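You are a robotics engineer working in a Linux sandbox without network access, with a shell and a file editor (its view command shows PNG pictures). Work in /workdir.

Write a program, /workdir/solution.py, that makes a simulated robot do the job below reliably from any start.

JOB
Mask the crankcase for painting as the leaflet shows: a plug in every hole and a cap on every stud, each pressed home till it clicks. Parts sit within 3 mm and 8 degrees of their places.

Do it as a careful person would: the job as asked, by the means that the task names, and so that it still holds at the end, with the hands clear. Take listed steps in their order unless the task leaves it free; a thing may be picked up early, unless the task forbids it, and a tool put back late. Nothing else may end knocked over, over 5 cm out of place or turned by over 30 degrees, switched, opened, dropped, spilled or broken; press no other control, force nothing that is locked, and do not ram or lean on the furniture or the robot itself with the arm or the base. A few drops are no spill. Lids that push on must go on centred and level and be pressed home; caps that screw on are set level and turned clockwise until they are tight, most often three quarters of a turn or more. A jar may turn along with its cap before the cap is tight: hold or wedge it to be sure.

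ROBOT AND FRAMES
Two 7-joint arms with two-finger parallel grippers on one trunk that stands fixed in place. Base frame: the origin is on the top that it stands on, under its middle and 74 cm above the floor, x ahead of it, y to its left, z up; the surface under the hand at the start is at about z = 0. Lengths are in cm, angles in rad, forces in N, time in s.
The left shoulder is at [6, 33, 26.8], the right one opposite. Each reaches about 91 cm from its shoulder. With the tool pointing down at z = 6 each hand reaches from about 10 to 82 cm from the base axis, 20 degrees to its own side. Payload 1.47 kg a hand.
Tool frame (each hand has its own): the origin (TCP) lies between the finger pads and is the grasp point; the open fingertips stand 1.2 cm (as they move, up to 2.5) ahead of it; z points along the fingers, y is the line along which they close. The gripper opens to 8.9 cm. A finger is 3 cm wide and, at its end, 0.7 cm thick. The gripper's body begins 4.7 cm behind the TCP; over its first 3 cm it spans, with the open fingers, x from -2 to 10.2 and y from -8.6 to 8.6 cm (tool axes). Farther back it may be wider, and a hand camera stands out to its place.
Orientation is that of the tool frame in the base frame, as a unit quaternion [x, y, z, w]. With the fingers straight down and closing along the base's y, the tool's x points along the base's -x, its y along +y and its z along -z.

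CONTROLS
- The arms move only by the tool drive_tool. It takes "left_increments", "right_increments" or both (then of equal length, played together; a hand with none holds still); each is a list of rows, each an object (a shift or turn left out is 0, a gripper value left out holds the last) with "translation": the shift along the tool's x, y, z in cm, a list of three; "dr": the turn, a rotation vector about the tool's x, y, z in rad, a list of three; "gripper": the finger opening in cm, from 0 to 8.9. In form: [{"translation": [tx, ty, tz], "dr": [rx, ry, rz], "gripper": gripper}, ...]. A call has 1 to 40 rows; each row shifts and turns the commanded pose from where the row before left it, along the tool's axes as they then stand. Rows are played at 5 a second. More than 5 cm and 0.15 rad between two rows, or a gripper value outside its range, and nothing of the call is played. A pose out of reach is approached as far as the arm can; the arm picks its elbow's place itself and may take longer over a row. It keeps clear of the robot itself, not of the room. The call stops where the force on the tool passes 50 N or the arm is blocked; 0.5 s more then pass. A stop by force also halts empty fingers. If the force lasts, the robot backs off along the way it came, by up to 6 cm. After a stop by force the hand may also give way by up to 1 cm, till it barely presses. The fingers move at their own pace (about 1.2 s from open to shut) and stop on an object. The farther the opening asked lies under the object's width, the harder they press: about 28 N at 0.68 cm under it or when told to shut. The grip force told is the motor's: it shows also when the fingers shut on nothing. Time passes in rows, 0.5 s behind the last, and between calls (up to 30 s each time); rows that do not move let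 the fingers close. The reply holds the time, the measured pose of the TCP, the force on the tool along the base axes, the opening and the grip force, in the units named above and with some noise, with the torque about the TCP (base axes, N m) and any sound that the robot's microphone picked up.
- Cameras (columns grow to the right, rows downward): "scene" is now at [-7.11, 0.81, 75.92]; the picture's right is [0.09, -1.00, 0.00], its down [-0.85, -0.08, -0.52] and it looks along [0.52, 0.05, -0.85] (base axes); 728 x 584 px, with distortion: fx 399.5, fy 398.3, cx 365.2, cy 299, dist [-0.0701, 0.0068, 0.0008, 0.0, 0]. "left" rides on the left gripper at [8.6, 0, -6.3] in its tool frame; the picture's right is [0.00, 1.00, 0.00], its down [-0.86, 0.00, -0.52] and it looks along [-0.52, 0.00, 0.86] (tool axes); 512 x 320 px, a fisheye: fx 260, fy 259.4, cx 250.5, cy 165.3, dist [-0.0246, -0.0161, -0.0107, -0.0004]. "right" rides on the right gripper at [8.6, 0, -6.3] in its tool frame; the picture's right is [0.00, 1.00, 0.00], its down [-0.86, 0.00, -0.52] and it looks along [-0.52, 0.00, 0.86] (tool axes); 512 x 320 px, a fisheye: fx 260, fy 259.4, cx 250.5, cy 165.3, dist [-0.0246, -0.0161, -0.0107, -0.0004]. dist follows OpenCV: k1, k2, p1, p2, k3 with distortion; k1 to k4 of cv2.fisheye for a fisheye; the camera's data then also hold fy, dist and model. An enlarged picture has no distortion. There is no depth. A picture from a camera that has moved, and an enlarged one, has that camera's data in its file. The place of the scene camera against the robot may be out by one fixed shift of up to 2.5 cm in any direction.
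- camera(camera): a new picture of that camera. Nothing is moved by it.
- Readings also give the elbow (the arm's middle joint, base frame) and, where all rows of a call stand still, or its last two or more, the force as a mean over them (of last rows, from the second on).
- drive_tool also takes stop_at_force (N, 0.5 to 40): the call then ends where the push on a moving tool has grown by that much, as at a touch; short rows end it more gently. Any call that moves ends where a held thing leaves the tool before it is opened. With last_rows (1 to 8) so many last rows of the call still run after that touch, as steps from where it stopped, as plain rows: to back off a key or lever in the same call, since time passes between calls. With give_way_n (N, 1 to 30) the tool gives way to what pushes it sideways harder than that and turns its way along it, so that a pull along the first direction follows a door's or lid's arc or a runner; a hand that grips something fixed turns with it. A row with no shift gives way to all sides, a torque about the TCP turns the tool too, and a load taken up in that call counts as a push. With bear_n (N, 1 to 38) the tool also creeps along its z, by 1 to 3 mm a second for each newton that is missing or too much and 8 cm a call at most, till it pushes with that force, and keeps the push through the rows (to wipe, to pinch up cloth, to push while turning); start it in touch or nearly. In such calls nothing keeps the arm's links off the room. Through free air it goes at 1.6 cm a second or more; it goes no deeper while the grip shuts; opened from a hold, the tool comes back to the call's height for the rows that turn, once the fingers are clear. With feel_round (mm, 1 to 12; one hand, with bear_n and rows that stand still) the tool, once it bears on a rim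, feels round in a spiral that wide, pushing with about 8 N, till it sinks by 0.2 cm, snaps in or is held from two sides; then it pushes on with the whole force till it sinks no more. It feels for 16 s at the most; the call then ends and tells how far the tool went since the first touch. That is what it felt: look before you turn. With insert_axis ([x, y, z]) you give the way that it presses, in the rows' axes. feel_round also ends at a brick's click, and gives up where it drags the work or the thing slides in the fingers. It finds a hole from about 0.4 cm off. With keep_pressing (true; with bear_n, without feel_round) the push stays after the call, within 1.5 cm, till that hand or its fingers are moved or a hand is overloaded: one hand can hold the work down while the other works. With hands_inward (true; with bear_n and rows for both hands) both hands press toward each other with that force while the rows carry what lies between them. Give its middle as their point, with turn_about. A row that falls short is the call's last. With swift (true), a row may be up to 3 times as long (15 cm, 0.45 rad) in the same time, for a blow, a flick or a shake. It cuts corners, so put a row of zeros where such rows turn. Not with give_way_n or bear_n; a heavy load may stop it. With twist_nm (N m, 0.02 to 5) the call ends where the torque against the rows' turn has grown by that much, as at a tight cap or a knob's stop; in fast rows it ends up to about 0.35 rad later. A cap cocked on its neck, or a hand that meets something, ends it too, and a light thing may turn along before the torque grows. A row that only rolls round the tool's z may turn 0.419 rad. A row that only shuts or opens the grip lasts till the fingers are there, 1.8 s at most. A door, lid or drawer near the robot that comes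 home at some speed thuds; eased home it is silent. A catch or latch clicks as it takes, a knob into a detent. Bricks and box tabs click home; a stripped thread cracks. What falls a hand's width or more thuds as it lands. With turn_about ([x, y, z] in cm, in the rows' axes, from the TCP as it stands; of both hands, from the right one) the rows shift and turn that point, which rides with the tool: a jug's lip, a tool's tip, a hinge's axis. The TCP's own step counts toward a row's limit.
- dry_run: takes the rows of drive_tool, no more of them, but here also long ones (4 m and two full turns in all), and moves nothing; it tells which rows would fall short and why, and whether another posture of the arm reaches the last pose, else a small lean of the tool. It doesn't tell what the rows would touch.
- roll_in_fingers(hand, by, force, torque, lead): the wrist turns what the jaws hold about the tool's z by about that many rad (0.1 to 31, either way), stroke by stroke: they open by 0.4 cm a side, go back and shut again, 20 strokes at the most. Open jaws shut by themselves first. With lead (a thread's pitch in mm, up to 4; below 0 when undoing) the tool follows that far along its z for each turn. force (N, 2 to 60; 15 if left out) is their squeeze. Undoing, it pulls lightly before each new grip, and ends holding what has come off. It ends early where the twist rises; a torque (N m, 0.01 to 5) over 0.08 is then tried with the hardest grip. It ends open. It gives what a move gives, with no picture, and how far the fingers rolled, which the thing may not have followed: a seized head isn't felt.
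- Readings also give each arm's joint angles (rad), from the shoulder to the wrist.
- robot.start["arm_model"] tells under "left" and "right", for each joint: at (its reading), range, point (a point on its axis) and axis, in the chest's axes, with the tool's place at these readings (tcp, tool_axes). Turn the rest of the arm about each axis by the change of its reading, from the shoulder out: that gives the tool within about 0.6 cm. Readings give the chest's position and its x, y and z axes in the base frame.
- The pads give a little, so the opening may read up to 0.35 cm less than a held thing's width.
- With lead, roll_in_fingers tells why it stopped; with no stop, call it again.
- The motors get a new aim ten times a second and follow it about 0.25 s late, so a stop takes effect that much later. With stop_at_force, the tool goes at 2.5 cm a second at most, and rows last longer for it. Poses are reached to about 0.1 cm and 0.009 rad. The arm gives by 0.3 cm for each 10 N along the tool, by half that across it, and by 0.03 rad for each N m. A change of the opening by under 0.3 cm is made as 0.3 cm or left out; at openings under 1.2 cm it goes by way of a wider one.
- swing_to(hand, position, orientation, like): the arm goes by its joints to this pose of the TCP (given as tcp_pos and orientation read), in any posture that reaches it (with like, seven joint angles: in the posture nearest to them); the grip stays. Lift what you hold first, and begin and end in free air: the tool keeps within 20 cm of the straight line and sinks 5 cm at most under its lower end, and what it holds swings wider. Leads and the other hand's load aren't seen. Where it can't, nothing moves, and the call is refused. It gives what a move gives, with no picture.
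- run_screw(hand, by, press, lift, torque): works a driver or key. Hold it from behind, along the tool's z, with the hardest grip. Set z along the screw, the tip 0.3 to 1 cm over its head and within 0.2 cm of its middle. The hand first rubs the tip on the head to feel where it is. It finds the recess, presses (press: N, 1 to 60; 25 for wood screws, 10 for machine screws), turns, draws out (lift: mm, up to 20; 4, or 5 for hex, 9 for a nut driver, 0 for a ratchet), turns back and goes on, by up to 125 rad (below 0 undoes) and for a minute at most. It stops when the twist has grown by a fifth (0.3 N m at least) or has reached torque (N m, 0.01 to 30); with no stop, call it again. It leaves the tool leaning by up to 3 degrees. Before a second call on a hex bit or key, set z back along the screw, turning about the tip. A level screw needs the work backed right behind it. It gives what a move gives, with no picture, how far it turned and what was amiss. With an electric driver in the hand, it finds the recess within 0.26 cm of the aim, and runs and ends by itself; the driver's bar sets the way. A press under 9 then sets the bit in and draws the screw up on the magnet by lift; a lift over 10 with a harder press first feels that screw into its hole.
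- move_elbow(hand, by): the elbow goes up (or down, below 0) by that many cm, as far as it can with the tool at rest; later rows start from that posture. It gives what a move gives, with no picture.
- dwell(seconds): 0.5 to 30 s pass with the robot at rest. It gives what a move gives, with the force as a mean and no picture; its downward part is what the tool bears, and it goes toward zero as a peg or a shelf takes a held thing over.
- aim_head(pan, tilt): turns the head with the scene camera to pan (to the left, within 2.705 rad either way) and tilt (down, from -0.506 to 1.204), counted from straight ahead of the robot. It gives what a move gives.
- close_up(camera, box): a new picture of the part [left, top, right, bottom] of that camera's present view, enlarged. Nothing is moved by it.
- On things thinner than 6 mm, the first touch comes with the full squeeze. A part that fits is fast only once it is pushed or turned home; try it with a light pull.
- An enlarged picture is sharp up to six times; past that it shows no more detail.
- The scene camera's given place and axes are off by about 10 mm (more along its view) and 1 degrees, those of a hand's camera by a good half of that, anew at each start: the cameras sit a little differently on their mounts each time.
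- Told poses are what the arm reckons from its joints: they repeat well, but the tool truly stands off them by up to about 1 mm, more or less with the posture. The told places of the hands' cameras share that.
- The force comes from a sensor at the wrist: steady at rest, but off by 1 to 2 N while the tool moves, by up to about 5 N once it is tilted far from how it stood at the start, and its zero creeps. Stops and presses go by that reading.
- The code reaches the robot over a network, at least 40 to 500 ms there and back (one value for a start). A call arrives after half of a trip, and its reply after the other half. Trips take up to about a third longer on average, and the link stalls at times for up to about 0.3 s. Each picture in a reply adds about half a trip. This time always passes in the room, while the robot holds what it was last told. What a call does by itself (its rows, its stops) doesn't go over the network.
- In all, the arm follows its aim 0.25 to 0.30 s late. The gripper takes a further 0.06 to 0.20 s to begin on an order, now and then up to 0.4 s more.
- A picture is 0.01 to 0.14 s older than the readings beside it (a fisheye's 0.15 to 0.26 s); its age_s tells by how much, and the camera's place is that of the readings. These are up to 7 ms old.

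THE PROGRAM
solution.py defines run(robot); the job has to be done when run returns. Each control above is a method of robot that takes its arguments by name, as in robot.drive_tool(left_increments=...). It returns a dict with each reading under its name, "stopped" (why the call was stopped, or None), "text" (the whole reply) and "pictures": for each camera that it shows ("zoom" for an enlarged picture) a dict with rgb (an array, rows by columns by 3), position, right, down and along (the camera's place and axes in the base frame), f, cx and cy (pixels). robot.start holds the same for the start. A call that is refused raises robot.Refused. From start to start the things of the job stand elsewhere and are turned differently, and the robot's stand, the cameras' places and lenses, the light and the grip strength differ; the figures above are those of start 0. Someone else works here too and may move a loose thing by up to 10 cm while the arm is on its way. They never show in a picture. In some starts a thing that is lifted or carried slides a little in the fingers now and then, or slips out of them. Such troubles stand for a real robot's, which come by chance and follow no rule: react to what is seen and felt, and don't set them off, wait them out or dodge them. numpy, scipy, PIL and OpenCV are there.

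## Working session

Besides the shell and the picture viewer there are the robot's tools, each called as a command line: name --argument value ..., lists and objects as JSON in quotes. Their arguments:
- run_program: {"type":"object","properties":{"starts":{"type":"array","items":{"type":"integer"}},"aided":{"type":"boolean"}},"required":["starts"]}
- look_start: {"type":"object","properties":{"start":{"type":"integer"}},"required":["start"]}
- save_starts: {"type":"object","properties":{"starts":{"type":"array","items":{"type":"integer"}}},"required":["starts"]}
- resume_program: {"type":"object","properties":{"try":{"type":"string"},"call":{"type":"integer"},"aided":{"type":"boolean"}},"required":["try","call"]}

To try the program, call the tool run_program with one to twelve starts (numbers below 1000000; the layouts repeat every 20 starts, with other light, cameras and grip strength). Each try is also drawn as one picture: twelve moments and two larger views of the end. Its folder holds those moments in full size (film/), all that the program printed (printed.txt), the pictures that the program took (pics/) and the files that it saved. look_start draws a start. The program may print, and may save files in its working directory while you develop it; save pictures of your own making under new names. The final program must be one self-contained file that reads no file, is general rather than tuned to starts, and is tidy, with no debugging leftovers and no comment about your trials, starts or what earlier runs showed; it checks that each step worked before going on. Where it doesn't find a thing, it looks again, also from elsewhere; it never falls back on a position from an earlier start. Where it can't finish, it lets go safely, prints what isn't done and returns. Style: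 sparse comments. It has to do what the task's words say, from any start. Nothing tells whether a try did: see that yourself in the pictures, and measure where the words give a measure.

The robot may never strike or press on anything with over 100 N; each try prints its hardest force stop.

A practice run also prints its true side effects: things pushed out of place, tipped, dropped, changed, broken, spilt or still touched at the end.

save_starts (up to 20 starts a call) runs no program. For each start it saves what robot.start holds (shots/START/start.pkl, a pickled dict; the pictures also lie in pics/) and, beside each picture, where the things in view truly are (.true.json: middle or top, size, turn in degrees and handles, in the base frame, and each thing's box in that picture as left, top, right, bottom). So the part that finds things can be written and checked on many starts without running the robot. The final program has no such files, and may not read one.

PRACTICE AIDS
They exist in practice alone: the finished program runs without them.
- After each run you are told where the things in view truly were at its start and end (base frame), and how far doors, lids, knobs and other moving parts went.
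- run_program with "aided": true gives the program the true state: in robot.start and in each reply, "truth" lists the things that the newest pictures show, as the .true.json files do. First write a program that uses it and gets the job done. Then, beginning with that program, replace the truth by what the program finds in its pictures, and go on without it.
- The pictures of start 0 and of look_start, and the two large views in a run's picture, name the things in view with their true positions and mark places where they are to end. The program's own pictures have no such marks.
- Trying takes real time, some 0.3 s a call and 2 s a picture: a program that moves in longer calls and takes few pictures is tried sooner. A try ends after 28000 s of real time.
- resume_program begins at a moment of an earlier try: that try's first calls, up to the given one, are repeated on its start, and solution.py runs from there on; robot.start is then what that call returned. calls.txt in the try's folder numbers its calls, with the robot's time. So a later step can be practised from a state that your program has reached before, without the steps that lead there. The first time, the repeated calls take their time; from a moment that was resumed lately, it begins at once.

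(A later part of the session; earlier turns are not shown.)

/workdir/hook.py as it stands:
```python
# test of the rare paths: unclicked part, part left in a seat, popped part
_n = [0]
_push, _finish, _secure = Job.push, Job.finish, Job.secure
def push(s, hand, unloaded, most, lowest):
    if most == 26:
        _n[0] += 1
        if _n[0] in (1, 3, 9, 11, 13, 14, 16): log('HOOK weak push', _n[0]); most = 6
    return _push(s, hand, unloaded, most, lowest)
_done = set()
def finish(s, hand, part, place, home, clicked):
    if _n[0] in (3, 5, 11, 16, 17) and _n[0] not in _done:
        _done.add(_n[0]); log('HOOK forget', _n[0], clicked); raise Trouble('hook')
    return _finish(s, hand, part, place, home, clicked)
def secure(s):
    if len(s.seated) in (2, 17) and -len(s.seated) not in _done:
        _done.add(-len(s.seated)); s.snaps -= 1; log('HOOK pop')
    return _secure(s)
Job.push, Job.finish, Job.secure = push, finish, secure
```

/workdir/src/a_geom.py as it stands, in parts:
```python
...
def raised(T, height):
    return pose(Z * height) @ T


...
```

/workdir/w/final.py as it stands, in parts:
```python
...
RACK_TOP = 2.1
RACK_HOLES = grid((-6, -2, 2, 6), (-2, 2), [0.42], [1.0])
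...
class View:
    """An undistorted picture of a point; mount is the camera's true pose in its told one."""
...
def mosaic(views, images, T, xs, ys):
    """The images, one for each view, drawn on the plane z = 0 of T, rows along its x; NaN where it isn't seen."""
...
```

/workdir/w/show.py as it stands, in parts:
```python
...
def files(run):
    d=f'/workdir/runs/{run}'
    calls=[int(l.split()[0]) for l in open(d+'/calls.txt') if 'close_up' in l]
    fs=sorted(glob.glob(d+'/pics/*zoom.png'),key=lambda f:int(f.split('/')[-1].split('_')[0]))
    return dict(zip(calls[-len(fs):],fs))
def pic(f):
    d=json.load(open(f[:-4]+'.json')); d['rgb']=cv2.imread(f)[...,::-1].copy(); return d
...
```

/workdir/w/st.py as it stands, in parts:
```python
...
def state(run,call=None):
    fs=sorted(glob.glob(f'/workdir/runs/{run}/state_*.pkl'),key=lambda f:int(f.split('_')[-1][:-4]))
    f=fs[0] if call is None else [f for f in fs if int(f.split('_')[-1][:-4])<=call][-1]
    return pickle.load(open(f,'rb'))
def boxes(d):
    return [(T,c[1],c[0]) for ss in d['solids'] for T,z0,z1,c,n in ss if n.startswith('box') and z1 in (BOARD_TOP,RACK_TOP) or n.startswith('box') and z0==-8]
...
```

```bash
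cd /workdir; rm hook.py.bak 2>/dev/null; mv hook.py w/hook_rare.py; for s in 21 3; do echo "== $s"; grep -h RACK runs/022_start$s/log.txt; awk '/HOOK|PRESS /{p=1} p{print} /PRESSED|survey/{p=0}' runs/022_start$s/log.txt | cut -c1-200 | grep -v "travel\|FOLLOW\|survey" | head -150; done
```

```text
== 21
[43 25] RACK 3 (array([34.03, 15.58,  0.  ]), array([-0.04,  0.02,  0.  ]), np.float64(0.0))
[80 46] RACK 1 (array([33.99, 15.6 ,  0.  ]), array([-0.04,  0.02,  0.  ]), np.float64(0.0))
[110 68] HOOK weak push 1
[111 68]   drive r 1 {} [27.98  7.66  6.78] F [-0.3 -0.9  5.5] w 1.4 27.9  
[112 69]   drive r 1 {} [27.99  7.68  6.75] F [-1.4 -2.4 12.7] w 1.4 27.8  
[113 69]   drive r 1 {} [27.99  7.66  6.79] F [0.3 0.4 1.3] w 1.4 27.8  
[114 70]   drive r 2 {} [27.99  7.66  6.78] F [0.2 0.5 0.4] w 2.57 0.0  
[115 70]   drive r 2 {} [27.98  7.65  8.75] F [-0.2  0.3  0. ] w 2.57 0.0  
[116 70]   drive r 2 {} [28.    7.64 11.22] F [0.2 0.2 0. ] w 2.57 0.1  
[116 70] PRESS small plug [28.62  5.31  5.15] tilt 0 az -88 e 0
[117 71]   drive r 2 {} [28.01  7.65 11.23] F [0.1 0.5 0.1] w 0.0 22.8  
[120 73]   drive r 1 {} [28.58  5.28 11.84] F [0.5 0.  0.6] w 0.0 23.2  
[121 75]   drive r 12 {'stop_at_force': 5} [28.67  5.36  8.94] F [ 0.2 -0.2  1.3] w 0.0 21.9 stopped in row 12 (right hand): the force on the tool changed by as much as 
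[122 76]   drive r 1 {} [28.66  5.37  8.94] F [0.7 0.3 3.6] w 0.0 22.3  
[123 76]   drive r 1 {} [28.7   5.39  8.92] F [-2.1 -2.3 10.5] w 0.0 22.0  
[124 77]   drive r 1 {} [28.7   5.41  8.91] F [-2.  -4.2 14.6] w 0.0 22.1  
[125 77]   drive r 1 {} [28.69  5.38  8.9 ] F [-1.6 -3.6 18.8] w 0.0 22.4  
[126 78]   drive r 1 {} [28.65  5.35  8.82] F [-2.4 -4.9 21.5] w 0.0 21.9  ['heard: snap']
[127 79]   drive r 3 {} [28.52  5.23 11.81] F [ 0.2 -0.2  0.2] w 0.0 23.1  
[127 79] PRESSED True
[244 155] HOOK pop
[244 155] PRESS small plug [36.32  5.31  5.15] tilt 0 az -90 e 0
[245 156]   drive r 2 {} [ 19.67 -35.08  48.69] F [0.1 0.3 0.5] w 0.0 22.8  
[249 157]   drive r 1 {} [36.28  5.32 11.85] F [0.1 0.4 0.5] w 0.0 22.8  
[250 159]   drive r 12 {'stop_at_force': 5} [36.29  5.33  8.82] F [0.1 0.  0.6] w 0.0 22.5 stopped in row 12 (right hand): the force on the tool changed by as much as 
[251 159]   drive r 1 {} [36.31  5.36  8.82] F [-0.6 -0.8  4.5] w 0.0 22.9  
[252 160]   drive r 1 {} [36.33  5.38  8.81] F [-2.6 -2.1 10.2] w 0.0 21.6  
[253 160]   drive r 1 {} [36.32  5.38  8.81] F [-2.5 -3.8 13.8] w 0.0 22.1  
[254 161]   drive r 1 {} [36.32  5.38  8.81] F [-4.1 -4.2 19. ] w 0.0 22.0  
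[255 161]   drive r 1 {} [36.33  5.38  8.81] F [-2.9 -1.5 20.5] w 0.0 22.0  
[256 162]   drive r 1 {} [36.33  5.38  8.82] F [-3.3 -3.8 26.1] w 0.0 22.4  
[257 162]   drive r 1 {} [36.33  5.38  8.82] F [-2.6 -3.5 29. ] w 0.0 22.2  
[258 163]   drive r 1 {} [36.33  5.37  8.82] F [-2.  -2.1 33.2] w 0.0 22.4  
[259 163]   drive r 1 {} [36.33  5.39  8.82] F [-3.3 -3.7 35.9] w 0.0 21.9  
[260 164]   drive r 1 {} [36.34  5.39  8.82] F [-2.3 -2.9 38.1] w 0.0 22.1  
[261 165]   drive r 4 {} [36.33  5.22 11.87] F [0.2 0.1 0.6] w 0.0 22.8  
[261 165] PRESSED True
[261 165] PRESS small plug [28.62  5.31  5.15] tilt 0 az -88 e 0
[262 165]   drive r 2 {} [36.33  5.24 11.85] F [0.1 0.2 0.7] w 0.0 22.2  
[264 166]   drive r 1 {} [28.63  5.32 11.83] F [0.5 0.1 0.4] w 0.0 22.5  
[265 167]   drive r 12 {'stop_at_force': 5} [28.64  5.34  8.82] F [-0.4 -0.4  1.1] w 0.0 22.9 stopped in row 12 (right hand): the force on the tool changed by as much as 
[266 167]   drive r 1 {} [28.65  5.37  8.82] F [-1.2 -2.4  6.7] w 0.0 21.8  
[267 168]   drive r 1 {} [28.65  5.38  8.82] F [-1.1 -2.6 10.5] w 0.0 22.3  
[268 168]   drive r 1 {} [28.65  5.37  8.81] F [-2.  -2.7 14.1] w 0.0 21.7  
[269 169]   drive r 1 {} [28.66  5.38  8.81] F [-1.3 -3.2 18.5] w 0.0 21.9  
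[270 169]   drive r 1 {} [28.66  5.38  8.81] F [-2.4 -2.9 22. ] w 0.0 21.6  
[271 170]   drive r 1 {} [28.67  5.39  8.81] F [-2.6 -4.2 28.6] w 0.0 21.8  
[272 170]   drive r 1 {} [28.69  5.39  8.8 ] F [-2.8 -3.4 30.5] w 0.0 21.8  
[273 171]   drive r 1 {} [28.69  5.39  8.79] F [-3.4 -5.3 38.3] w 0.0 21.9  
[274 171]   drive r 4 {} [28.56  5.26 11.81] F [0.  0.  0.4] w 0.0 22.9  
[274 171] PRESSED True
[334 214] HOOK weak push 3
[335 215]   drive r 1 {} [25.43  1.04  7.02] F [-0.9 -1.5  8.6] w 1.36 28.0  
[336 215]   drive r 1 {} [25.44  1.05  7.05] F [-0.2  0.   1.9] w 1.36 27.7  
[337 216]   drive r 2 {} [25.42  1.02  7.01] F [-0.1  0.4  0.2] w 2.57 0.1  
[338 216]   drive r 2 {} [25.41  1.03  9.01] F [-0.3  0.4  0.5] w 2.57 0.1  
[339 217]   drive r 2 {} [25.38  1.08 11.49] F [0.3 0.1 0.3] w 2.57 0.1  
[339 217] HOOK forget 3 False
[339 217] insert TROUBLE hook
[339 217] fill_one TROUBLE hook
[352 223] PRESS small plug [24.77 -1.37  5.15] tilt 0 az 0 e 0.006
[353 224]   drive r 2 {} [24.79 -1.28 13.34] F [0.3 0.1 0.8] w 0.0 22.4  
[355 225]   drive r 1 {} [24.77 -1.41 11.87] F [-0.3  0.   1. ] w 0.0 22.8  
[356 226]   drive r 12 {'stop_at_force': 5} [24.76 -1.39  8.94] F [-0.1 -0.3  1.2] w 0.0 22.2 stopped in row 12 (right hand): the force on the tool changed by as much as 
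[357 227]   drive r 1 {} [24.77 -1.38  8.93] F [-1.1 -1.5  5.3] w 0.0 22.1  
[358 227]   drive r 1 {} [24.78 -1.37  8.92] F [-2.8 -2.9 11.9] w 0.0 22.0  
[359 228]   drive r 1 {} [24.78 -1.36  8.91] F [-2.4 -4.7 16.2] w 0.0 21.7  
[360 229]   drive r 1 {} [24.75 -1.45  8.81] F [-3.7 -3.9 20.1] w 0.0 21.9  ['heard: snap']
[361 229]   drive r 3 {} [24.84 -1.39 11.88] F [-0.1  0.3  0.4] w 0.0 22.4  
[361 229] PRESSED True
[439 279] HOOK forget 5 True
[439 279] insert TROUBLE hook
[439 279] fill_one TROUBLE hook
[454 287] PRESS small plug [40.17 -1.36  5.15] tilt 0 az 0 e 0.008
[455 288]   drive r 2 {} [40.45 -1.18 13.13] F [ 0.  -0.5  0.7] w 0.0 23.2  
[457 288]   drive r 1 {} [40.16 -1.36 11.84] F [0.  0.1 0.7] w 0.0 23.3  
[458 290]   drive r 12 {'stop_at_force': 5} [40.22 -1.32  8.83] F [-0.2 -0.4  1.5] w 0.0 22.9 stopped in row 11 (right hand): the force on the tool changed by as much as 
[459 290]   drive r 1 {} [40.22 -1.33  8.83] F [-1.5  0.3  4.8] w 0.0 21.8  
[460 291]   drive r 1 {} [40.23 -1.33  8.83] F [-2.  -1.6 10.1] w 0.0 22.6  
[461 291]   drive r 1 {} [40.23 -1.32  8.82] F [-3.8 -3.2 14.6] w 0.0 21.8  
[462 292]   drive r 1 {} [40.23 -1.32  8.82] F [-3.7 -3.1 19.5] w 0.0 22.3  
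[463 293]   drive r 1 {} [40.24 -1.32  8.82] F [-3.2 -2.5 22.1] w 0.0 22.1  
[464 293]   drive r 1 {} [40.24 -1.31  8.81] F [-3.3 -2.9 27. ] w 0.0 22.3  
[465 294]   drive r 1 {} [40.23 -1.3   8.82] F [-2.6 -3.  29.8] w 0.0 21.9  
[466 294]   drive r 1 {} [40.23 -1.29  8.81] F [-4.1 -2.9 34.6] w 0.0 22.2  
[467 295]   drive r 1 {} [40.24 -1.28  8.81] F [-4.3 -4.4 38.3] w 0.0 21.9  
[468 296]   drive r 4 {} [40.09 -1.44 11.83] F [-0.2 -0.2  0.6] w 0.0 22.7  
[468 296] PRESSED True
[475 300] PRESS small plug [40.17 -1.36  5.15] tilt 0 az 0 e 0.008
[476 300]   drive r 2 {} [ 19.73 -35.07  48.67] F [0.1 0.2 0.7] w 0.0 23.4  
[480 302]   drive r 1 {} [40.15 -1.31 11.83] F [ 0.3 -0.5  0.8] w 0.0 22.9  
[481 304]   drive r 12 {'stop_at_force': 5} [40.16 -1.35  8.82] F [-0.2 -0.5  1.8] w 0.0 22.7 stopped in row 11 (right hand): the force on the tool changed by as much as 
[482 304]   drive r 1 {} [40.17 -1.34  8.82] F [-1.  -1.4  5.2] w 0.0 22.8  
[483 305]   drive r 1 {} [40.19 -1.32  8.82] F [-3.8 -3.9 12.1] w 0.0 22.1  
[484 306]   drive r 1 {} [40.18 -1.31  8.81] F [-1.2 -1.1 13. ] w 0.0 21.9  
[485 306]   drive r 1 {} [40.19 -1.31  8.81] F [-3.5 -2.8 19. ] w 0.0 22.2  
[486 307]   drive r 1 {} [40.2  -1.3   8.81] F [-2.9 -2.9 22.3] w 0.0 22.3  
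[487 307]   drive r 1 {} [40.2  -1.29  8.8 ] F [-4.1 -5.2 27.7] w 0.0 22.0  
[488 308]   drive r 1 {} [40.19 -1.29  8.8 ] F [-2.6 -2.6 29.8] w 0.0 22.2  
[489 309]   drive r 1 {} [40.19 -1.28  8.79] F [-3.1 -4.2 34.8] w 0.0 21.9  
[490 309]   drive r 1 {} [40.2  -1.27  8.79] F [-4.2 -4.1 38.4] w 0.0 21.9  
[491 310]   drive r 4 {} [40.13 -1.37 11.81] F [-0.3 -0.1  0.6] w 0.0 22.2  
[491 310] PRESSED True
[491 310] PRESS small plug [ 29.65 -19.3    5.15] tilt 0 az -176 e 0
[492 310]   drive r 2 {} [40.15 -1.37 11.84] F [-0.2 -0.3  0.6] w 0.0 22.5  
[495 311]   drive r 1 {} [ 29.67 -19.29  11.89] F [-0.2  0.   0.4] w 0.0 22.6  
[496 313]   drive r 12 {'stop_at_force': 5} [ 29.66 -19.27   8.83] F [ 0.  -0.1  1.1] w 0.0 23.3 stopped in row 11 (right hand): the force on the tool changed by as much as 
[497 313]   drive r 1 {} [ 29.67 -19.27   8.82] F [-1.8 -1.1  6.2] w 0.0 21.9  
[498 314]   drive r 1 {} [ 29.67 -19.26   8.82] F [-3.2 -4.1 13.4] w 0.0 22.2  
[499 314]   drive r 1 {} [ 29.68 -19.26   8.82] F [-5.8 -2.4 17.8] w 0.0 21.8  
[500 315]   drive r 1 {} [ 29.68 -19.25   8.81] F [-4.3 -2.7 23.2] w 0.0 21.9  
[501 315]   drive r 1 {} [ 29.69 -19.24   8.81] F [-4.  -1.5 25.9] w 0.0 22.9  
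[502 316]   drive r 1 {} [ 29.69 -19.25   8.81] F [-5.7 -3.  36.3] w 0.0 22.6  
[503 317]   drive r 1 {} [ 29.7  -19.24   8.8 ] F [-5.7 -0.6 36.3] w 0.0 22.0  
[504 318]   drive r 1 {} [ 29.68 -19.24   8.83] F [-1.  -1.2  2.6] w 0.0 22.3 stopped in row 1 (right hand): the force on the tool passed its limit at 50 
[505 319]   drive r 1 {} [ 29.71 -19.22   8.82] F [-3.4 -2.1  9.2] w 0.0 22.8  
[506 319]   drive r 1 {} [ 29.71 -19.23   8.82] F [-3.8 -1.4 12.8] w 0.0 22.8  
[507 320]   drive r 1 {} [ 29.71 -19.22   8.82] F [-4.4 -4.  19.4] w 0.0 22.8  
[508 320]   drive r 1 {} [ 29.71 -19.23   8.81] F [-5.  -0.1 23. ] w 0.0 22.4  
[509 321]   drive r 1 {} [ 29.71 -19.23   8.81] F [-4.7 -1.9 27.2] w 0.0 22.2  
[510 322]   drive r 1 {} [ 29.72 -19.22   8.8 ] F [-6.5 -4.7 33.6] w 0.0 22.1  
[511 322]   drive r 1 {} [ 29.72 -19.22   8.79] F [-4.2 -8.8 43.4] w 0.0 22.1  
[512 323]   drive r 4 {} [ 29.61 -19.28  11.82] F [ 0.  -0.4  0.6] w 0.0 22.5  
[512 323] PRESSED True
[512 323] PRESS small plug [24.77 -1.37  5.15] tilt 0 az 0 e 0.006
[513 323]   drive r 2 {} [ 29.61 -19.27  11.8 ] F [ 0.  -0.3  0.7] w 0.0 22.1  
[515 324]   drive r 1 {} [24.75 -1.35 11.79] F [-0.1  0.1  0.5] w 0.0 22.7  
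[516 325]   drive r 12 {'stop_at_force': 5} [24.76 -1.35  8.83] F [ 0.2 -0.3  1.2] w 0.0 22.8 stopped in row 11 (right hand): the force on the tool changed by as much as 
[517 326]   drive r 1 {} [24.76 -1.34  8.82] F [-1.  -1.8  5.8] w 0.0 21.6  
[518 326]   drive r 1 {} [24.77 -1.32  8.82] F [-3.  -3.  12.1] w 0.0 22.5  
[519 327]   drive r 1 {} [24.77 -1.31  8.82] F [-2.2 -3.3 15.5] w 0.0 22.3  
[520 328]   drive r 1 {} [24.8  -1.3   8.83] F [-4.  -4.7 22. ] w 0.0 21.7  
[521 328]   drive r 1 {} [24.81 -1.27  8.82] F [-1.6 -4.7 24.9] w 0.0 21.6  
[522 329]   drive r 1 {} [24.81 -1.26  8.82] F [-3.  -3.1 29.2] w 0.0 21.8  
[523 330]   drive r 1 {} [24.82 -1.26  8.81] F [-1.7 -3.1 32.9] w 0.0 21.7  
[524 330]   drive r 1 {} [24.83 -1.25  8.81] F [-3.8 -5.  39.9] w 0.0 22.0  
[525 331]   drive r 4 {} [24.82 -1.38 11.81] F [ 0.1 -0.2  0.4] w 0.0 22.7  
[525 331] PRESSED True
[525 331] PRESS small plug [36.32  5.31  5.15] tilt 0 az -90 e 0
[526 331]   drive r 2 {} [24.79 -1.35 11.83] F [ 0.  -0.1  0.5] w 0.0 23.1  
[528 332]   drive r 1 {} [36.33  5.36 11.79] F [-0.1 -0.4  0.7] w 0.0 22.7  
[529 334]   drive r 12 {'stop_at_force': 5} [36.32  5.33  8.82] F [-0.1 -0.3  1.4] w 0.0 22.4 stopped in row 12 (right hand): the force on the tool changed by as much as 
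[530 335]   drive r 1 {} [36.34  5.35  8.82] F [-1.3 -1.6  5.7] w 0.0 22.0  
[531 336]   drive r 1 {} [36.33  5.37  8.81] F [-2.7 -2.3 10.1] w 0.0 22.7  
[532 336]   drive r 1 {} [36.33  5.37  8.81] F [-2.6 -4.1 13.8] w 0.0 21.6  
[533 337]   drive r 1 {} [36.33  5.37  8.81] F [-4.  -4.7 19. ] w 0.0 22.5  
[534 338]   drive r 1 {} [36.34  5.38  8.81] F [-3.1 -4.  21.3] w 0.0 22.4  
[535 338]   drive r 1 {} [36.32  5.39  8.8 ] F [-3.4 -4.7 26.4] w 0.0 21.8  
[536 339]   drive r 1 {} [36.32  5.38  8.8 ] F [-1.8 -2.3 27.7] w 0.0 22.0  
[537 340]   drive r 1 {} [36.33  5.39  8.8 ] F [-4.5 -5.5 35.6] w 0.0 21.5  
[538 340]   drive r 1 {} [36.34  5.39  8.8 ] F [-1.  -1.7 34.4] w 0.0 22.4  
[539 341]   drive r 1 {} [36.34  5.41  8.8 ] F [-2.8 -4.1 40.9] w 0.0 22.6  
== 3
[40 24] RACK 3 (array([34.09, 20.47,  0.  ]), array([0.02, 0.02, 0.  ]), np.float64(0.0))
[77 46] RACK 1 (array([33.93, 20.49,  0.  ]), array([-0.16,  0.02,  0.  ]), np.float64(0.0))
[106 68] HOOK weak push 1
[107 68]   drive r 1 {} [ 37.58 -15.64   6.76] F [-1.1 -0.3  6.3] w 1.4 27.4  
[108 69]   drive r 1 {} [ 37.61 -15.63   6.73] F [-3.5 -1.6 15.2] w 1.4 27.8  
[109 70]   drive r 1 {} [ 37.6  -15.62   6.75] F [-0.8  0.1  1.2] w 1.4 28.3  
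[110 70]   drive r 2 {} [ 37.6  -15.62   6.75] F [0.  0.  0.2] w 2.57 0.0  
[111 70]   drive r 2 {} [ 37.62 -15.61   8.75] F [ 0.2 -0.1  0. ] w 2.57 0.1  
[112 71]   drive r 2 {} [ 37.65 -15.65  11.19] F [-0.3  0.   0.1] w 2.57 0.1  
[112 71] PRESS small plug [ 35.44 -14.46   5.15] tilt 0 az 161 e 0
[113 71]   drive r 2 {} [ 37.66 -15.65  11.19] F [-0.1  0.   0. ] w 0.0 22.8  
[116 73]   drive r 1 {} [ 35.45 -14.43  11.83] F [0.3 0.1 0. ] w 0.0 22.3  
[117 74]   drive r 12 {'stop_at_force': 5} [ 35.45 -14.4    8.94] F [ 0.1 -0.1  0.6] w 0.0 22.2 stopped in row 12 (right hand): the force on the tool changed by as much as 
[118 75]   drive r 1 {} [ 35.46 -14.39   8.93] F [-1.6 -0.8  5. ] w 0.0 21.9  
[119 76]   drive r 1 {} [ 35.47 -14.39   8.92] F [-3.  -1.1 11.3] w 0.0 22.4  
[120 76]   drive r 1 {} [ 35.48 -14.37   8.91] F [-5.1 -1.9 16. ] w 0.0 22.2  
[121 77]   drive r 1 {} [ 35.44 -14.42   8.83] F [-4.1 -2.6 18.5] w 0.0 21.8  ['heard: snap']
[122 78]   drive r 3 {} [ 35.46 -14.48  11.88] F [0.  0.1 0.2] w 0.0 22.1  
[122 78] PRESSED True
[195 124] HOOK pop
[195 124] PRESS small plug [ 29.54 -14.46   5.15] tilt 0 az 121 e 0
[196 124]   drive r 2 {} [ 19.68 -35.02  48.77] F [0.4 0.  0.3] w 0.0 22.8  
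[199 126]   drive r 1 {} [ 29.56 -14.53  11.84] F [ 0.1 -0.1  0. ] w 0.0 23.1  
[200 127]   drive r 12 {'stop_at_force': 5} [ 29.56 -14.51   8.82] F [0.1 0.2 0.6] w 0.0 22.5 stopped in row 12 (right hand): the force on the tool changed by as much as 
[201 128]   drive r 1 {} [ 29.58 -14.5    8.82] F [-1.6 -0.7  5.2] w 0.0 22.6  
[202 128]   drive r 1 {} [ 29.57 -14.49   8.81] F [-2.4 -4.2 12.8] w 0.0 22.0  
[203 129]   drive r 1 {} [ 29.58 -14.49   8.81] F [-4.6 -3.1 17.4] w 0.0 22.2  
[204 129]   drive r 1 {} [ 29.58 -14.49   8.81] F [-2.9 -4.  22.4] w 0.0 22.0  
[205 130]   drive r 1 {} [ 29.58 -14.49   8.81] F [-5.1 -3.  26.8] w 0.0 21.8  
[206 131]   drive r 1 {} [ 29.57 -14.49   8.81] F [-2.4 -3.  30.4] w 0.0 22.1  
[207 132]   drive r 1 {} [ 29.58 -14.47   8.8 ] F [-4.9 -2.1 33.2] w 0.0 22.0  
[208 132]   drive r 1 {} [ 29.53 -14.49   8.83] F [-1.1 -1.4  3. ] w 0.0 22.2 stopped in row 1 (right hand): the force on the tool passed its limit at 50 
[209 133]   drive r 1 {} [ 29.56 -14.47   8.82] F [-2.7 -2.6  9. ] w 0.0 22.4  
[210 134]   drive r 1 {} [ 29.56 -14.46   8.82] F [-2.  -1.5 11.5] w 0.0 22.0  
[211 134]   drive r 1 {} [ 29.59 -14.44   8.81] F [-3.3 -4.2 18.9] w 0.0 21.8  
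[212 135]   drive r 1 {} [ 29.59 -14.44   8.81] F [-7.7 -1.9 26.5] w 0.0 22.6  
[213 136]   drive r 1 {} [ 29.61 -14.41   8.81] F [-2.6 -4.9 28.8] w 0.0 22.1  
[214 137]   drive r 1 {} [ 29.61 -14.4    8.81] F [-2.7  0.8 27.2] w 0.0 21.9  
[215 137]   drive r 1 {} [ 29.63 -14.39   8.8 ] F [-3.8 -0.8 30.2] w 0.0 22.0  
[216 138]   drive r 1 {} [ 29.62 -14.36   8.81] F [-3.4 -8.4 47.2] w 0.0 22.0  
[217 139]   drive r 4 {} [ 29.54 -14.45  11.81] F [ 0.4  0.  -0.1] w 0.0 22.7  
[217 139] PRESSED True
[217 139] PRESS small plug [ 35.44 -14.46   5.15] tilt 0 az 161 e 0
[218 139]   drive r 2 {} [ 29.54 -14.43  11.8 ] F [ 0.2  0.1 -0.1] w 0.0 22.7  
[220 140]   drive r 1 {} [ 35.44 -14.53  11.86] F [0.  0.  0.2] w 0.0 22.4  
[221 141]   drive r 12 {'stop_at_force': 5} [ 35.45 -14.51   8.81] F [-0.1  0.2  1. ] w 0.0 23.0 stopped in row 12 (right hand): the force on the tool changed by as much as 
[222 141]   drive r 1 {} [ 35.45 -14.5    8.81] F [-1.8 -0.8  5.4] w 0.0 22.1  
[223 142]   drive r 1 {} [ 35.48 -14.48   8.81] F [-2.9 -3.  12.1] w 0.0 22.2  
[224 143]   drive r 1 {} [ 35.49 -14.48   8.8 ] F [-5.1 -2.3 16.2] w 0.0 21.9  
[225 143]   drive r 1 {} [ 35.5  -14.48   8.8 ] F [-3.7 -2.6 20.8] w 0.0 22.3  
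[226 144]   drive r 1 {} [ 35.52 -14.47   8.81] F [-3.4 -1.7 24. ] w 0.0 21.9  
[227 145]   drive r 1 {} [ 35.54 -14.46   8.81] F [-4.4 -4.1 30.5] w 0.0 21.6  
[228 145]   drive r 1 {} [ 35.56 -14.45   8.81] F [-4.2 -3.3 33.5] w 0.0 22.2  
[229 146]   drive r 1 {} [ 35.57 -14.45   8.81] F [-4.5 -3.5 39.4] w 0.0 22.5  
[230 147]   drive r 4 {} [ 35.47 -14.46  11.88] F [-0.1  0.   0.5] w 0.0 22.5  
[230 147] PRESSED True
[286 181] HOOK weak push 3
[287 181]   drive r 1 {} [30.76 10.85  6.95] F [-0.1 -1.2 10.6] w 1.4 28.0  
[288 182]   drive r 1 {} [30.76 10.85  6.96] F [ 0.2 -0.3  1.8] w 1.4 28.0  
[289 183]   drive r 2 {} [30.76 10.85  6.96] F [0.2 0.  0.1] w 2.57 0.0  
[290 183]   drive r 2 {} [30.76 10.85  8.95] F [-0.1  0.  -0.2] w 2.57 0.1  
[291 183]   drive r 2 {} [30.76 10.83 11.46] F [ 0.   0.2 -0.3] w 2.57 0.0  
[291 183] HOOK forget 3 False
[291 183] insert TROUBLE hook
[291 183] fill_one TROUBLE hook
[306 191] PRESS small plug [28.64 10.2   5.15] tilt 0 az 0 e 0.005
[307 191]   drive r 2 {} [26.33 12.88 15.1 ] F [0.3 0.3 0.3] w 0.0 22.8  
[309 192]   drive r 1 {} [28.65 10.19 11.84] F [-0.3  0.3  0.1] w 0.0 22.8  
[310 193]   drive r 12 {'stop_at_force': 5} [28.66 10.21  8.94] F [0.  0.1 0.4] w 0.0 22.6 stopped in row 10 (right hand): the force on the tool changed by as much as 
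[311 194]   drive r 1 {} [28.68 10.24  8.93] F [-0.9 -0.9  3.8] w 0.0 22.3  
[312 194]   drive r 1 {} [28.69 10.25  8.92] F [-1.9 -2.2  9.4] w 0.0 21.7  
[313 195]   drive r 1 {} [28.68 10.24  8.91] F [-1.2 -2.1 12.3] w 0.0 22.3  
[314 195]   drive r 1 {} [28.69 10.26  8.9 ] F [-2.4 -4.5 17.9] w 0.0 22.0  
[315 196]   drive r 1 {} [28.64 10.2   8.8 ] F [-1.9 -3.3 19.4] w 0.0 21.9  ['heard: snap']
[316 197]   drive r 3 {} [28.53 10.14 11.79] F [-0.1  0.  -0.1] w 0.0 23.2  
[316 197] PRESSED True
[422 267] HOOK forget 5 True
[422 267] insert TROUBLE hook
[422 267] fill_one TROUBLE hook
[436 275] PRESS small plug [36.34 10.2   5.15] tilt 0 az 0 e 0.006
[437 275]   drive r 2 {} [44.39 12.24 13.62] F [0.1 0.  0.1] w 0.0 22.9  
[439 276]   drive r 1 {} [36.34 10.22 11.84] F [ 0.6 -0.1  0.4] w 0.0 23.3  
[440 277]   drive r 12 {'stop_at_force': 5} [36.34 10.18  8.8 ] F [-0.1 -0.1  0.8] w 0.0 23.0 stopped in row 12 (right hand): the force on the tool changed by as much as 
[441 278]   drive r 1 {} [36.35 10.2   8.8 ] F [-1.  -1.4  4.3] w 0.0 21.8  
[442 279]   drive r 1 {} [36.35 10.22  8.79] F [-3.  -4.   9.9] w 0.0 22.0  
[443 279]   drive r 1 {} [36.34 10.23  8.79] F [-1.5 -1.6 11.5] w 0.0 21.6  
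[444 280]   drive r 1 {} [36.34 10.23  8.79] F [-1.9 -3.9 16.8] w 0.0 22.3  
[445 280]   drive r 1 {} [36.34 10.25  8.81] F [-2.1 -3.7 19.7] w 0.0 22.3  
[446 281]   drive r 1 {} [36.34 10.25  8.8 ] F [-1.8 -3.9 23.8] w 0.0 22.2  
[447 282]   drive r 1 {} [36.34 10.25  8.8 ] F [-2.3 -3.5 26.8] w 0.0 22.4  
[448 282]   drive r 1 {} [36.35 10.26  8.8 ] F [-1.6 -3.5 30.2] w 0.0 22.0  
[449 283]   drive r 1 {} [36.35 10.27  8.8 ] F [-3.  -4.1 33.6] w 0.0 21.7  
[450 284]   drive r 1 {} [36.36 10.27  8.8 ] F [-1.3 -4.6 36.5] w 0.0 21.8  
[451 284]   drive r 4 {} [36.35 10.22 11.86] F [0.4 0.2 0.1] w 0.0 22.7  
[451 284] PRESSED True
[458 288] PRESS small plug [36.34 10.2   5.15] tilt 0 az 0 e 0.006
[459 289]   drive r 2 {} [ 19.73 -35.04  48.73] F [0.2 0.  0. ] w 0.0 23.1  
[463 291]   drive r 1 {} [36.36 10.22 11.8 ] F [0.4 0.2 0.3] w 0.0 22.6  
[464 292]   drive r 12 {'stop_at_force': 5} [36.39 10.21  8.82] F [ 0.2 -0.3  0.8] w 0.0 22.9 stopped in row 12 (right hand): the force on the tool changed by as much as 
[465 293]   drive r 1 {} [36.41 10.23  8.82] F [-0.4 -1.3  4. ] w 0.0 22.5  
[466 293]   drive r 1 {} [36.41 10.24  8.81] F [-0.9 -1.9  8.6] w 0.0 22.1  
[467 294]   drive r 1 {} [36.41 10.26  8.81] F [-2.1 -3.6 12.6] w 0.0 21.8  
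[468 295]   drive r 1 {} [36.41 10.26  8.81] F [-2.4 -2.6 16.6] w 0.0 22.6  
[469 295]   drive r 1 {} [36.41 10.26  8.81] F [-1.5 -2.  18.8] w 0.0 22.2  
[470 296]   drive r 1 {} [36.42 10.28  8.8 ] F [-1.8 -4.1 24.1] w 0.0 22.3  
[471 296]   drive r 1 {} [36.42 10.28  8.8 ] F [-2.7 -4.1 27.8] w 0.0 22.3  
[472 297]   drive r 1 {} [36.41 10.28  8.8 ] F [-1.4 -2.5 30.3] w 0.0 22.6  
[473 298]   drive r 1 {} [36.42 10.29  8.8 ] F [-2.5 -4.1 33.8] w 0.0 22.2  
[474 299]   drive r 1 {} [36.43 10.28  8.8 ] F [-1.8 -2.7 36.1] w 0.0 22.2  
[475 299]   drive r 1 {} [36.43 10.3   8.8 ] F [-3.  -3.2 40.6] w 0.0 22.5  
[476 300]   drive r 4 {} [36.24 10.15 11.82] F [ 0.1 -0.3  0.1] w 0.0 22.5  
[476 300] PRESSED True
[476 300] PRESS small plug [24.76  3.6   5.15] tilt 0 az 72 e 0
[477 300]   drive r 2 {} [36.32 10.13 11.8 ] F [0.1 0.  0.2] w 0.0 22.6  
[479 301]   drive r 1 {} [24.78  3.6  11.84] F [0.1 0.1 0.1] w 0.0 22.7  
[480 303]   drive r 12 {'stop_at_force': 5} [24.81  3.64  8.82] F [ 0.  -0.1  0.8] w 0.0 21.8 stopped in row 12 (right hand): the force on the tool changed by as much as 
[481 304]   drive r 1 {} [24.82  3.65  8.82] F [-1.  -1.6  4.8] w 0.0 21.8  
[482 304]   drive r 1 {} [24.83  3.68  8.81] F [-2.7 -3.  11.3] w 0.0 21.7  
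[483 305]   drive r 1 {} [24.83  3.69  8.81] F [-2.  -2.8 13.5] w 0.0 21.7  
[484 306]   drive r 1 {} [24.84  3.7   8.8 ] F [-3.5 -6.  21.6] w 0.0 22.2  
[485 306]   drive r 1 {} [24.84  3.7   8.8 ] F [-1.9 -3.8 23.7] w 0.0 21.9  
[486 307]   drive r 1 {} [24.84  3.71  8.79] F [-1.9 -5.1 29.2] w 0.0 21.7  
[487 308]   drive r 1 {} [24.84  3.71  8.79] F [-2.6 -3.4 31.9] w 0.0 22.0  
[488 308]   drive r 1 {} [24.85  3.73  8.79] F [-2.2 -4.5 37.4] w 0.0 21.7  
[489 309]   drive r 4 {} [24.71  3.54 11.76] F [0.  0.1 0.5] w 0.0 22.8  
[489 309] PRESSED True
[489 309] PRESS small plug [28.64 10.2   5.15] tilt 0 az 0 e 0.005
[490 310]   drive r 2 {} [24.72  3.53 11.76] F [0.1 0.  0.4] w 0.0 22.3  
[492 310]   drive r 1 {} [28.65 10.22 11.83] F [0.3 0.2 0.5] w 0.0 23.3  
[493 311]   drive r 12 {'stop_at_force': 5} [28.65 10.16  8.81] F [0.2 0.  0.6] w 0.0 22.3 stopped in row 12 (right hand): the force on the tool changed by as much as 
[494 312]   drive r 1 {} [28.66 10.18  8.81] F [-0.7 -1.5  4.7] w 0.0 22.2  
[495 313]   drive r 1 {} [28.66 10.18  8.8 ] F [-0.7 -4.9 10.8] w 0.0 22.2  
[496 313]   drive r 1 {} [28.66 10.17  8.8 ] F [-1.1 -2.8 12.8] w 0.0 22.1  
[497 314]   drive r 1 {} [28.66 10.18  8.8 ] F [-2.6 -5.5 18.7] w 0.0 22.0  
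[498 315]   drive r 1 {} [28.66 10.17  8.8 ] F [-1.1 -3.8 20.7] w 0.0 22.0  
[499 315]   drive r 1 {} [28.66 10.18  8.79] F [-2.2 -4.8 25.8] w 0.0 22.3  
[500 316]   drive r 1 {} [28.68 10.18  8.79] F [-2.7 -4.6 28.8] w 0.0 21.7  
[501 317]   drive r 1 {} [28.67 10.18  8.79] F [-2.  -3.4 32.7] w 0.0 21.9  
[502 318]   drive r 1 {} [28.66 10.18  8.79] F [-1.3 -3.3 35.5] w 0.0 22.0  
[503 318]   drive r 1 {} [28.66 10.19  8.78] F [-2.  -4.1 40.5] w 0.0 21.7  
[504 319]   drive r 4 {} [28.61 10.24 11.79] F [ 0.3 -0.3  0.1] w 0.0 22.7  
[504 319] PRESSED True
[504 319] PRESS small plug [ 29.54 -14.46   5.15] tilt 0 az 121 e 0
[505 320]   drive r 2 {} [28.62 10.24 11.81] F [0.3 0.  0.1] w 0.0 23.2  
[508 321]   drive r 1 {} [ 29.49 -14.36  11.79] F [0.2 0.  0.4] w 0.0 22.4  
[509 322]   drive r 12 {'stop_at_force': 5} [ 29.53 -14.37   8.81] F [0.2 0.4 0.6] w 0.0 22.9 stopped in row 11 (right hand): the force on the tool changed by as much as 
[510 323]   drive r 1 {} [ 29.54 -14.36   8.81] F [-1.9 -1.   6.9] w 0.0 21.8  
[511 323]   drive r 1 {} [ 29.55 -14.37   8.8 ] F [-1.9 -4.1 12.7] w 0.0 21.8  
[512 324]   drive r 1 {} [ 29.56 -14.36   8.8 ] F [-4.2 -3.1 17.3] w 0.0 21.6  
[513 324]   drive r 1 {} [ 29.57 -14.36   8.8 ] F [-5.  -3.5 23.5] w 0.0 21.7  
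[514 325]   drive r 1 {} [ 29.57 -14.36   8.8 ] F [-2.8 -4.  26.1] w 0.0 21.9  
[515 326]   drive r 1 {} [ 29.57 -14.35   8.85] F [0.4 0.3 0.5] w 0.0 22.2 stopped in row 1 (right hand): the force on the tool passed its limit at 50 
```

```bash
cd /workdir; grep -n "PRESS\|TROUBLE\|HOOK\|survey" runs/022_start3/log.txt | cut -c1-120 | tail -75 | head -45; grep -h RACK runs/022_start{38,26}/log.txt; grep -n -B22 "does not find" runs/022_start38/log.txt | cut -c1-220 | head -40; grep -B9 "did not get" runs/022_start{21,26}/log.txt | cut -c6-230
```

```text
2987:[2966 1737] survey 0.5s st(37.2,7.6)
2988:[2966 1737] PRESS stud cap [30.3   7.59  6.05] tilt 0 az 0 e 0.014
3003:[2982 1746] PRESSED True
3004:[2982 1746] PRESS stud cap [30.31  2.49  6.05] tilt 0 az 65 e 0
3019:[2996 1756] PRESSED True
3020:[2996 1756] PRESS stud cap [37.61  2.5   6.05] tilt 0 az 166 e 0
3036:[3011 1764] PRESSED True
3037:[3011 1764] PRESS wide plug [33.96  5.05  5.3 ] tilt 0 az 0 e 0
3053:[3027 1773] PRESSED True
3054:[3027 1773] PRESS large plug [36.16 -3.55  5.3 ] tilt 0 az 0 e 0.028
3069:[3041 1781] PRESSED True
3070:[3041 1781] PRESS large plug [31.77 -8.76  5.3 ] tilt 0 az 0 e 0
3084:[3054 1791] PRESSED True
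3085:[3054 1791] PRESS medium plug [36.56 -8.86  5.3 ] tilt 0 az 0 e 0
3099:[3067 1797] PRESSED True
3100:[3067 1797] PRESS medium plug [30.15 -3.48  5.3 ] tilt 0 az 90 e 0
3114:[3080 1805] PRESSED True
3115:[3080 1805] PRESS small plug [27.47 -7.16  5.15] tilt 0 az -156 e 0
3129:[3093 1812] PRESSED True
3130:[3093 1812] PRESS small plug [40.45 -7.06  5.15] tilt 0 az 90 e 0
3145:[3107 1822] PRESSED True
3146:[3107 1822] PRESS small plug [41.63  5.15  5.15] tilt 0 az 166 e 0
3162:[3122 1832] PRESSED True
3163:[3122 1832] PRESS small plug [37.8  11.72  5.15] tilt 0 az 0 e 0.006
3165:[3123 1832] press TROUBLE out of reach
3169:[3130 1837] survey 0.4s st(37.3,7.7)
3170:[3130 1837] PRESS stud cap [30.43  7.73  6.05] tilt 0 az 0 e 0.014
3186:[3147 1848] PRESSED True
3187:[3147 1848] PRESS stud cap [30.43  2.63  6.05] tilt 0 az 65 e 0
3202:[3161 1856] PRESSED True
3203:[3161 1856] PRESS stud cap [37.73  2.64  6.05] tilt 0 az 166 e 0
3219:[3176 1867] PRESSED True
3220:[3176 1867] PRESS wide plug [34.08  5.19  5.3 ] tilt 0 az 0 e 0
3235:[3191 1876] PRESSED True
3236:[3191 1876] PRESS large plug [36.29 -3.41  5.3 ] tilt 0 az 0 e 0.028
3250:[3204 1884] PRESSED True
3251:[3204 1884] PRESS large plug [31.9  -8.61  5.3 ] tilt 0 az 0 e 0
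3265:[3217 1891] PRESSED True
3266:[3217 1891] PRESS medium plug [36.69 -8.72  5.3 ] tilt 0 az 0 e 0
3280:[3230 1899] PRESSED True
3281:[3230 1899] PRESS medium plug [30.27 -3.34  5.3 ] tilt 0 az 90 e 0
3295:[3243 1905] PRESSED True
3296:[3243 1905] PRESS small plug [27.6  -7.02  5.15] tilt 0 az -156 e 0
3310:[3256 1913] PRESSED True
3311:[3256 1913] PRESS small plug [40.58 -6.91  5.15] tilt 0 az 90 e 0
[47 31] RACK 3 (array([34.09, 20.51,  0.  ]), array([0.02, 0.02, 0.  ]), np.float64(0.0))
[83 53] RACK 1 (array([33.99, 20.47,  0.  ]), array([-0.1 , -0.04,  0.  ]), np.float64(0.0))
[41 27] RACK 3 (array([39.16, 20.49,  0.  ]), array([0.02, 0.08, 0.  ]), np.float64(0.0))
[78 48] RACK 1 (array([39.  , 20.45,  0.  ]), array([-0.16, -0.04,  0.  ]), np.float64(0.0))
708-[863 591] inspect right [ 30.02 -27.99   2.1 ] 1.1s wide plug [ 30.01 -27.84   2.6 ] tilt 0 az 0 e 0.017
709-[863 591] plan  0.4s 
710-      cost 1.50 ang -7 G [-0.8   0.    1.21] w 1.5/2.7 tool [ 29.39 -27.67   5.31] z [-0.13  0.03 -0.99] q [ 0.4  -0.52 -0.25  2.9  -0.09  0.87 -2.63] 
711-      cost 0.22 ang -7 G [-0.8   0.    1.21] w 1.5/2.7 tool [31.88  3.43  8.01] z [-0.13 -0.03 -0.99] q [ 0.67  0.14  0.25  2.18  0.06  0.94 -2.52]
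712-[864 592]   drive r 2 {} [ 37.61 -26.11  10.58] F [0.6 0.6 0.7] w 2.68 0.0  
713-[865 593]   travel r [ 29.38 -27.72   9.83] 0.0s
714-[867 594]   single fit wide plug [ 30.08 -27.88   2.6 ] tilt 0 az 0 e 0.014 moved [ 0.07 -0.04  0.  ]
715-[868 594]   drive r 2 {'stop_at_force': 8} [ 29.47 -27.73   7.35] F [0.6 0.8 0.5] w 2.68 0.1  
716-[869 595]   drive r 7 {'stop_at_force': 5} [ 29.48 -27.69   5.25] F [0.4 0.5 0.5] w 2.68 0.0  
717-[870 596]   drive r 2 {} [ 29.47 -27.69   5.26] F [0.4 0.7 0.5] w 1.44 28.4  
718-[871 597]   drive r 2 {'stop_at_force': 9} [ 29.44 -27.74   7.29] F [0.6 0.6 0.2] w 1.44 27.7  
719-[872 597]   drive r 2 {} [ 29.5  -27.71   9.85] F [ 0.7  0.2 -0.2] w 1.44 28.2  
720-[872 597] insert level [31.87  3.43  7.96]
721-[875 600]   travel r [31.94  3.47 12.56] 0.0s
722-[876 601]   drive r 3 {'stop_at_force': 6} [31.84  3.45  9.28] F [0.4 0.7 1.1] w 1.48 28.2  
723-[877 602]   drive r 15 {'stop_at_force': 6} [31.99  3.51  9.14] F [2.  0.4 1.2] w 1.48 27.5 stopped in row 7 (right hand): the force on the tool changed by as much as  
724-[878 603]   drive r 1 {} [31.95  3.51  9.14] F [0.5 0.3 6.2] w 1.48 27.6  
725-[879 603]   drive r 1 {} [32.01  3.54  9.07] F [ 2.  -0.1  8.5] w 1.48 27.9  
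726-[880 604]   drive r 1 {} [32.14  3.56  8.94] F [3.  1.1 9.6] w 1.48 28.1  
727-[881 605]   drive r 1 {} [32.1   3.54  8.97] F [3.5 3.  0.1] w 1.48 27.7  
728-[882 617]   drive r 4 {'bear_n': 10, 'feel_round': 4} [31.96  3.1   8.48] F [-1.6 -1.   9.9] w 1.48 27.4  ['the right tool went since the first touch: [-0.14, -0.47, -0.47]']
729-[883 618]   drive r 3 {} [31.93  3.3  12.1 ] F [0.5 0.  0.9] w 1.48 28.2  
730:[883 618] insert TROUBLE the wide plug does not find its seat
731:[883 618] fill_one TROUBLE the wide plug does not find its seat
022_start21/log.txt-[142 91]   drive r 2 {} [32.15  9.82 10.21] F [ 0.2 -0.1  0.4] w 1.89 0.0  
022_start21/log.txt-[144 92]   travel r [33.14  9.19  8.43] 0.0s
022_start21/log.txt-[146 93]   single fit small plug [32.14  9.57  1.9 ] tilt 90 az -23 e 0.006 moved [-0.06  0.03  0.  ]
022_start21/log.txt-[147 94]   drive r 2 {'stop_at_force': 8} [32.99  9.23  5.95] F [ 0.3 -0.1  0.3] w 1.89 0.1  
022_start21/log.txt-[148 95]   drive r 7 {'stop_at_force': 5} [33.05  9.27  4.7 ] F [-0.5 -0.2  1.6] w 1.89 0.0 stopped in row 3 (right hand): the force on the tool changed by as much as  
022_start21/log.txt-[149 95]   drive r 1 {} [32.98  9.23  4.69] F [-0.2 -0.2  0.5] w 1.89 0.0  
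022_start21/log.txt-[150 96]   drive r 2 {} [32.99  9.23  4.7 ] F [-0.3  0.   0.6] w 2.29 0.0  
022_start21/log.txt-[151 97]   drive r 2 {} [32.94  9.22  6.64] F [0.3 0.3 0.4] w 2.29 0.0  
022_start21/log.txt-[152 97]   drive r 2 {} [32.97  9.25  9.14] F [ 0.1 -0.3  0.1] w 2.29 0.0  
022_start21/log.txt:[152 97] fill_one TROUBLE the fingers did not get the small plug

022_start21/log.txt-[166 106]   drive r 2 {} [19.3  11.59 10.62] F [0.  0.3 0.2] w 1.89 0.1  
022_start21/log.txt-[167 106]   travel r [25.36 10.19  8.53] 0.0s
022_start21/log.txt-[169 107]   single fit small plug [27.07  9.74  1.9 ] tilt 90 az 25 e 0.007 moved [-0.02 -0.02  0.  ]
022_start21/log.txt-[170 108]   drive r 2 {'stop_at_force': 8} [25.32 10.12  6.01] F [0.1 0.3 0.4] w 1.89 0.1  
022_start21/log.txt-[171 108]   drive r 7 {'stop_at_force': 5} [25.45  9.9   4.98] F [-0.2 -0.6  1.5] w 1.89 0.1 stopped in row 2 (right hand): the force on the tool changed by as much as  
022_start21/log.txt-[172 109]   drive r 1 {} [25.45  9.9   4.98] F [ 0.1 -0.1  0.7] w 1.89 0.0  
022_start21/log.txt-[173 109]   drive r 2 {} [25.47  9.9   5.02] F [ 0.6 -0.6  1.5] w 2.29 0.1  
022_start21/log.txt-[174 110]   drive r 2 {} [25.24 10.3   6.96] F [0.  0.3 0.4] w 2.29 0.1  
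022_start21/log.txt-[175 110]   drive r 2 {} [25.22 10.3   9.43] F [0.  0.2 0.6] w 2.29 0.1  
022_start21/log.txt:[175 110] fill_one TROUBLE the fingers did not get the small plug

022_start26/log.txt-[396 272]   drive l 2 {} [48.39 21.94 10.69] F [-0.4  0.1 -0.1] w 3.0 0.1  
022_start26/log.txt-[397 273]   travel l [41.59 26.61  8.79] 0.0s
022_start26/log.txt-[399 274]   single fit small plug [41.88 26.11  1.9 ] tilt 90 az 30 e 0.006 moved [0.01 0.03 0.  ]
022_start26/log.txt-[400 274]   drive l 2 {'stop_at_force': 8} [41.61 26.59  6.32] F [-0.1  0.   0. ] w 3.0 0.0  
022_start26/log.txt-[401 275]   drive l 7 {'stop_at_force': 5} [41.58 26.69  4.75] F [-0.3  0.9 -0.4] w 3.0 0.1 stopped in row 6 (left hand): the force on the tool changed by as much as w 
022_start26/log.txt-[402 275]   drive l 1 {} [41.58 26.68  4.77] F [-0.5  2.8  0.3] w 2.96 0.1  
022_start26/log.txt-[403 276]   drive l 2 {} [41.6  26.71  4.76] F [ 0.5  3.5 -0.2] w 3.36 0.1  
022_start26/log.txt-[404 277]   drive l 2 {} [41.56 26.54  6.73] F [-0.5  0.  -0.2] w 3.36 0.0  
022_start26/log.txt-[405 277]   drive l 2 {} [41.58 26.57  9.24] F [-0.4  0.  -0.2] w 3.36 0.0  
022_start26/log.txt:[405 277] fill_one TROUBLE the fingers did not get the small plug

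022_start26/log.txt-[689 489]   drive l 2 {} [41.73 22.35 11.99] F [-0.5  0.  -0.4] w 3.28 0.0  
022_start26/log.txt-[690 489]   travel l [41.56 26.64  8.86] 0.0s
022_start26/log.txt-[692 490]   single fit small plug [41.91 26.11  1.9 ] tilt 90 az 30 e 0.006 moved [ 0.04 -0.02  0.  ]
022_start26/log.txt-[693 491]   drive l 2 {'stop_at_force': 8} [41.6  26.63  6.29] F [-0.4  0.1 -0.4] w 3.28 0.1  
022_start26/log.txt-[694 491]   drive l 7 {'stop_at_force': 5} [41.61 26.63  5.01] F [-0.6  0.3  0.6] w 3.32 0.2 stopped in row 3 (left hand): the force on the tool changed by as much as w 
022_start26/log.txt-[695 492]   drive l 1 {} [41.61 26.63  5.02] F [-0.6  0.2  0.3] w 3.32 0.0  
022_start26/log.txt-[696 492]   drive l 2 {} [41.61 26.63  5.01] F [-0.4  0.  -0.2] w 3.72 0.2  
022_start26/log.txt-[697 493]   drive l 2 {} [41.59 26.62  7.  ] F [-0.7 -0.1 -0.2] w 3.72 0.0  
022_start26/log.txt-[698 493]   drive l 2 {} [41.58 26.61  9.55] F [-0.2 -0.1 -0.3] w 3.72 0.0  
022_start26/log.txt:[698 493] fill_one TROUBLE the fingers did not get the small plug
```

```bash
cd /workdir/w; cat > t34.py <<'E'
from st import *
ims=[]
for s,call in ((21,80),(3,77),(38,83),(26,78)):
    run=f'022_start{s}'; d=state(run); F=files(run); T=[b for b in boxes(d) if b[2][2]==RACK_TOP][0][0]
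    v=View(pic(F[call]),d['hands'][1][0],T[:3,3]); xs=np.arange(-9.5,9.5,.025); ys=np.arange(-5.5,5.5,.025)
    im=np.dstack([np.nan_to_num(mosaic([v],[v.rgb[...,c]],raised(T,RACK_TOP),xs,ys)) for c in (2,1,0)]).astype(np.uint8)
    im=np.ascontiguousarray(im)
    f=lambda x,y:(int((y+5.5)/.025),int((x+9.5)/.025))
    for x in np.arange(-8,8.1,.5):
        for y in (-4,4): cv2.circle(im,f(x,y),1,(255,255,0),-1)
    for y in np.arange(-4,4.1,.5):
        for x in (-8,8): cv2.circle(im,f(x,y),1,(255,255,0),-1)
    for x,y,_,_ in RACK_HOLES: cv2.circle(im,f(x,y),1,(255,0,255),-1)
    ims.append(im)
cv2.imwrite('m.png',np.hstack(ims))
E
python3 t34.py
```

```text
(no output)
```

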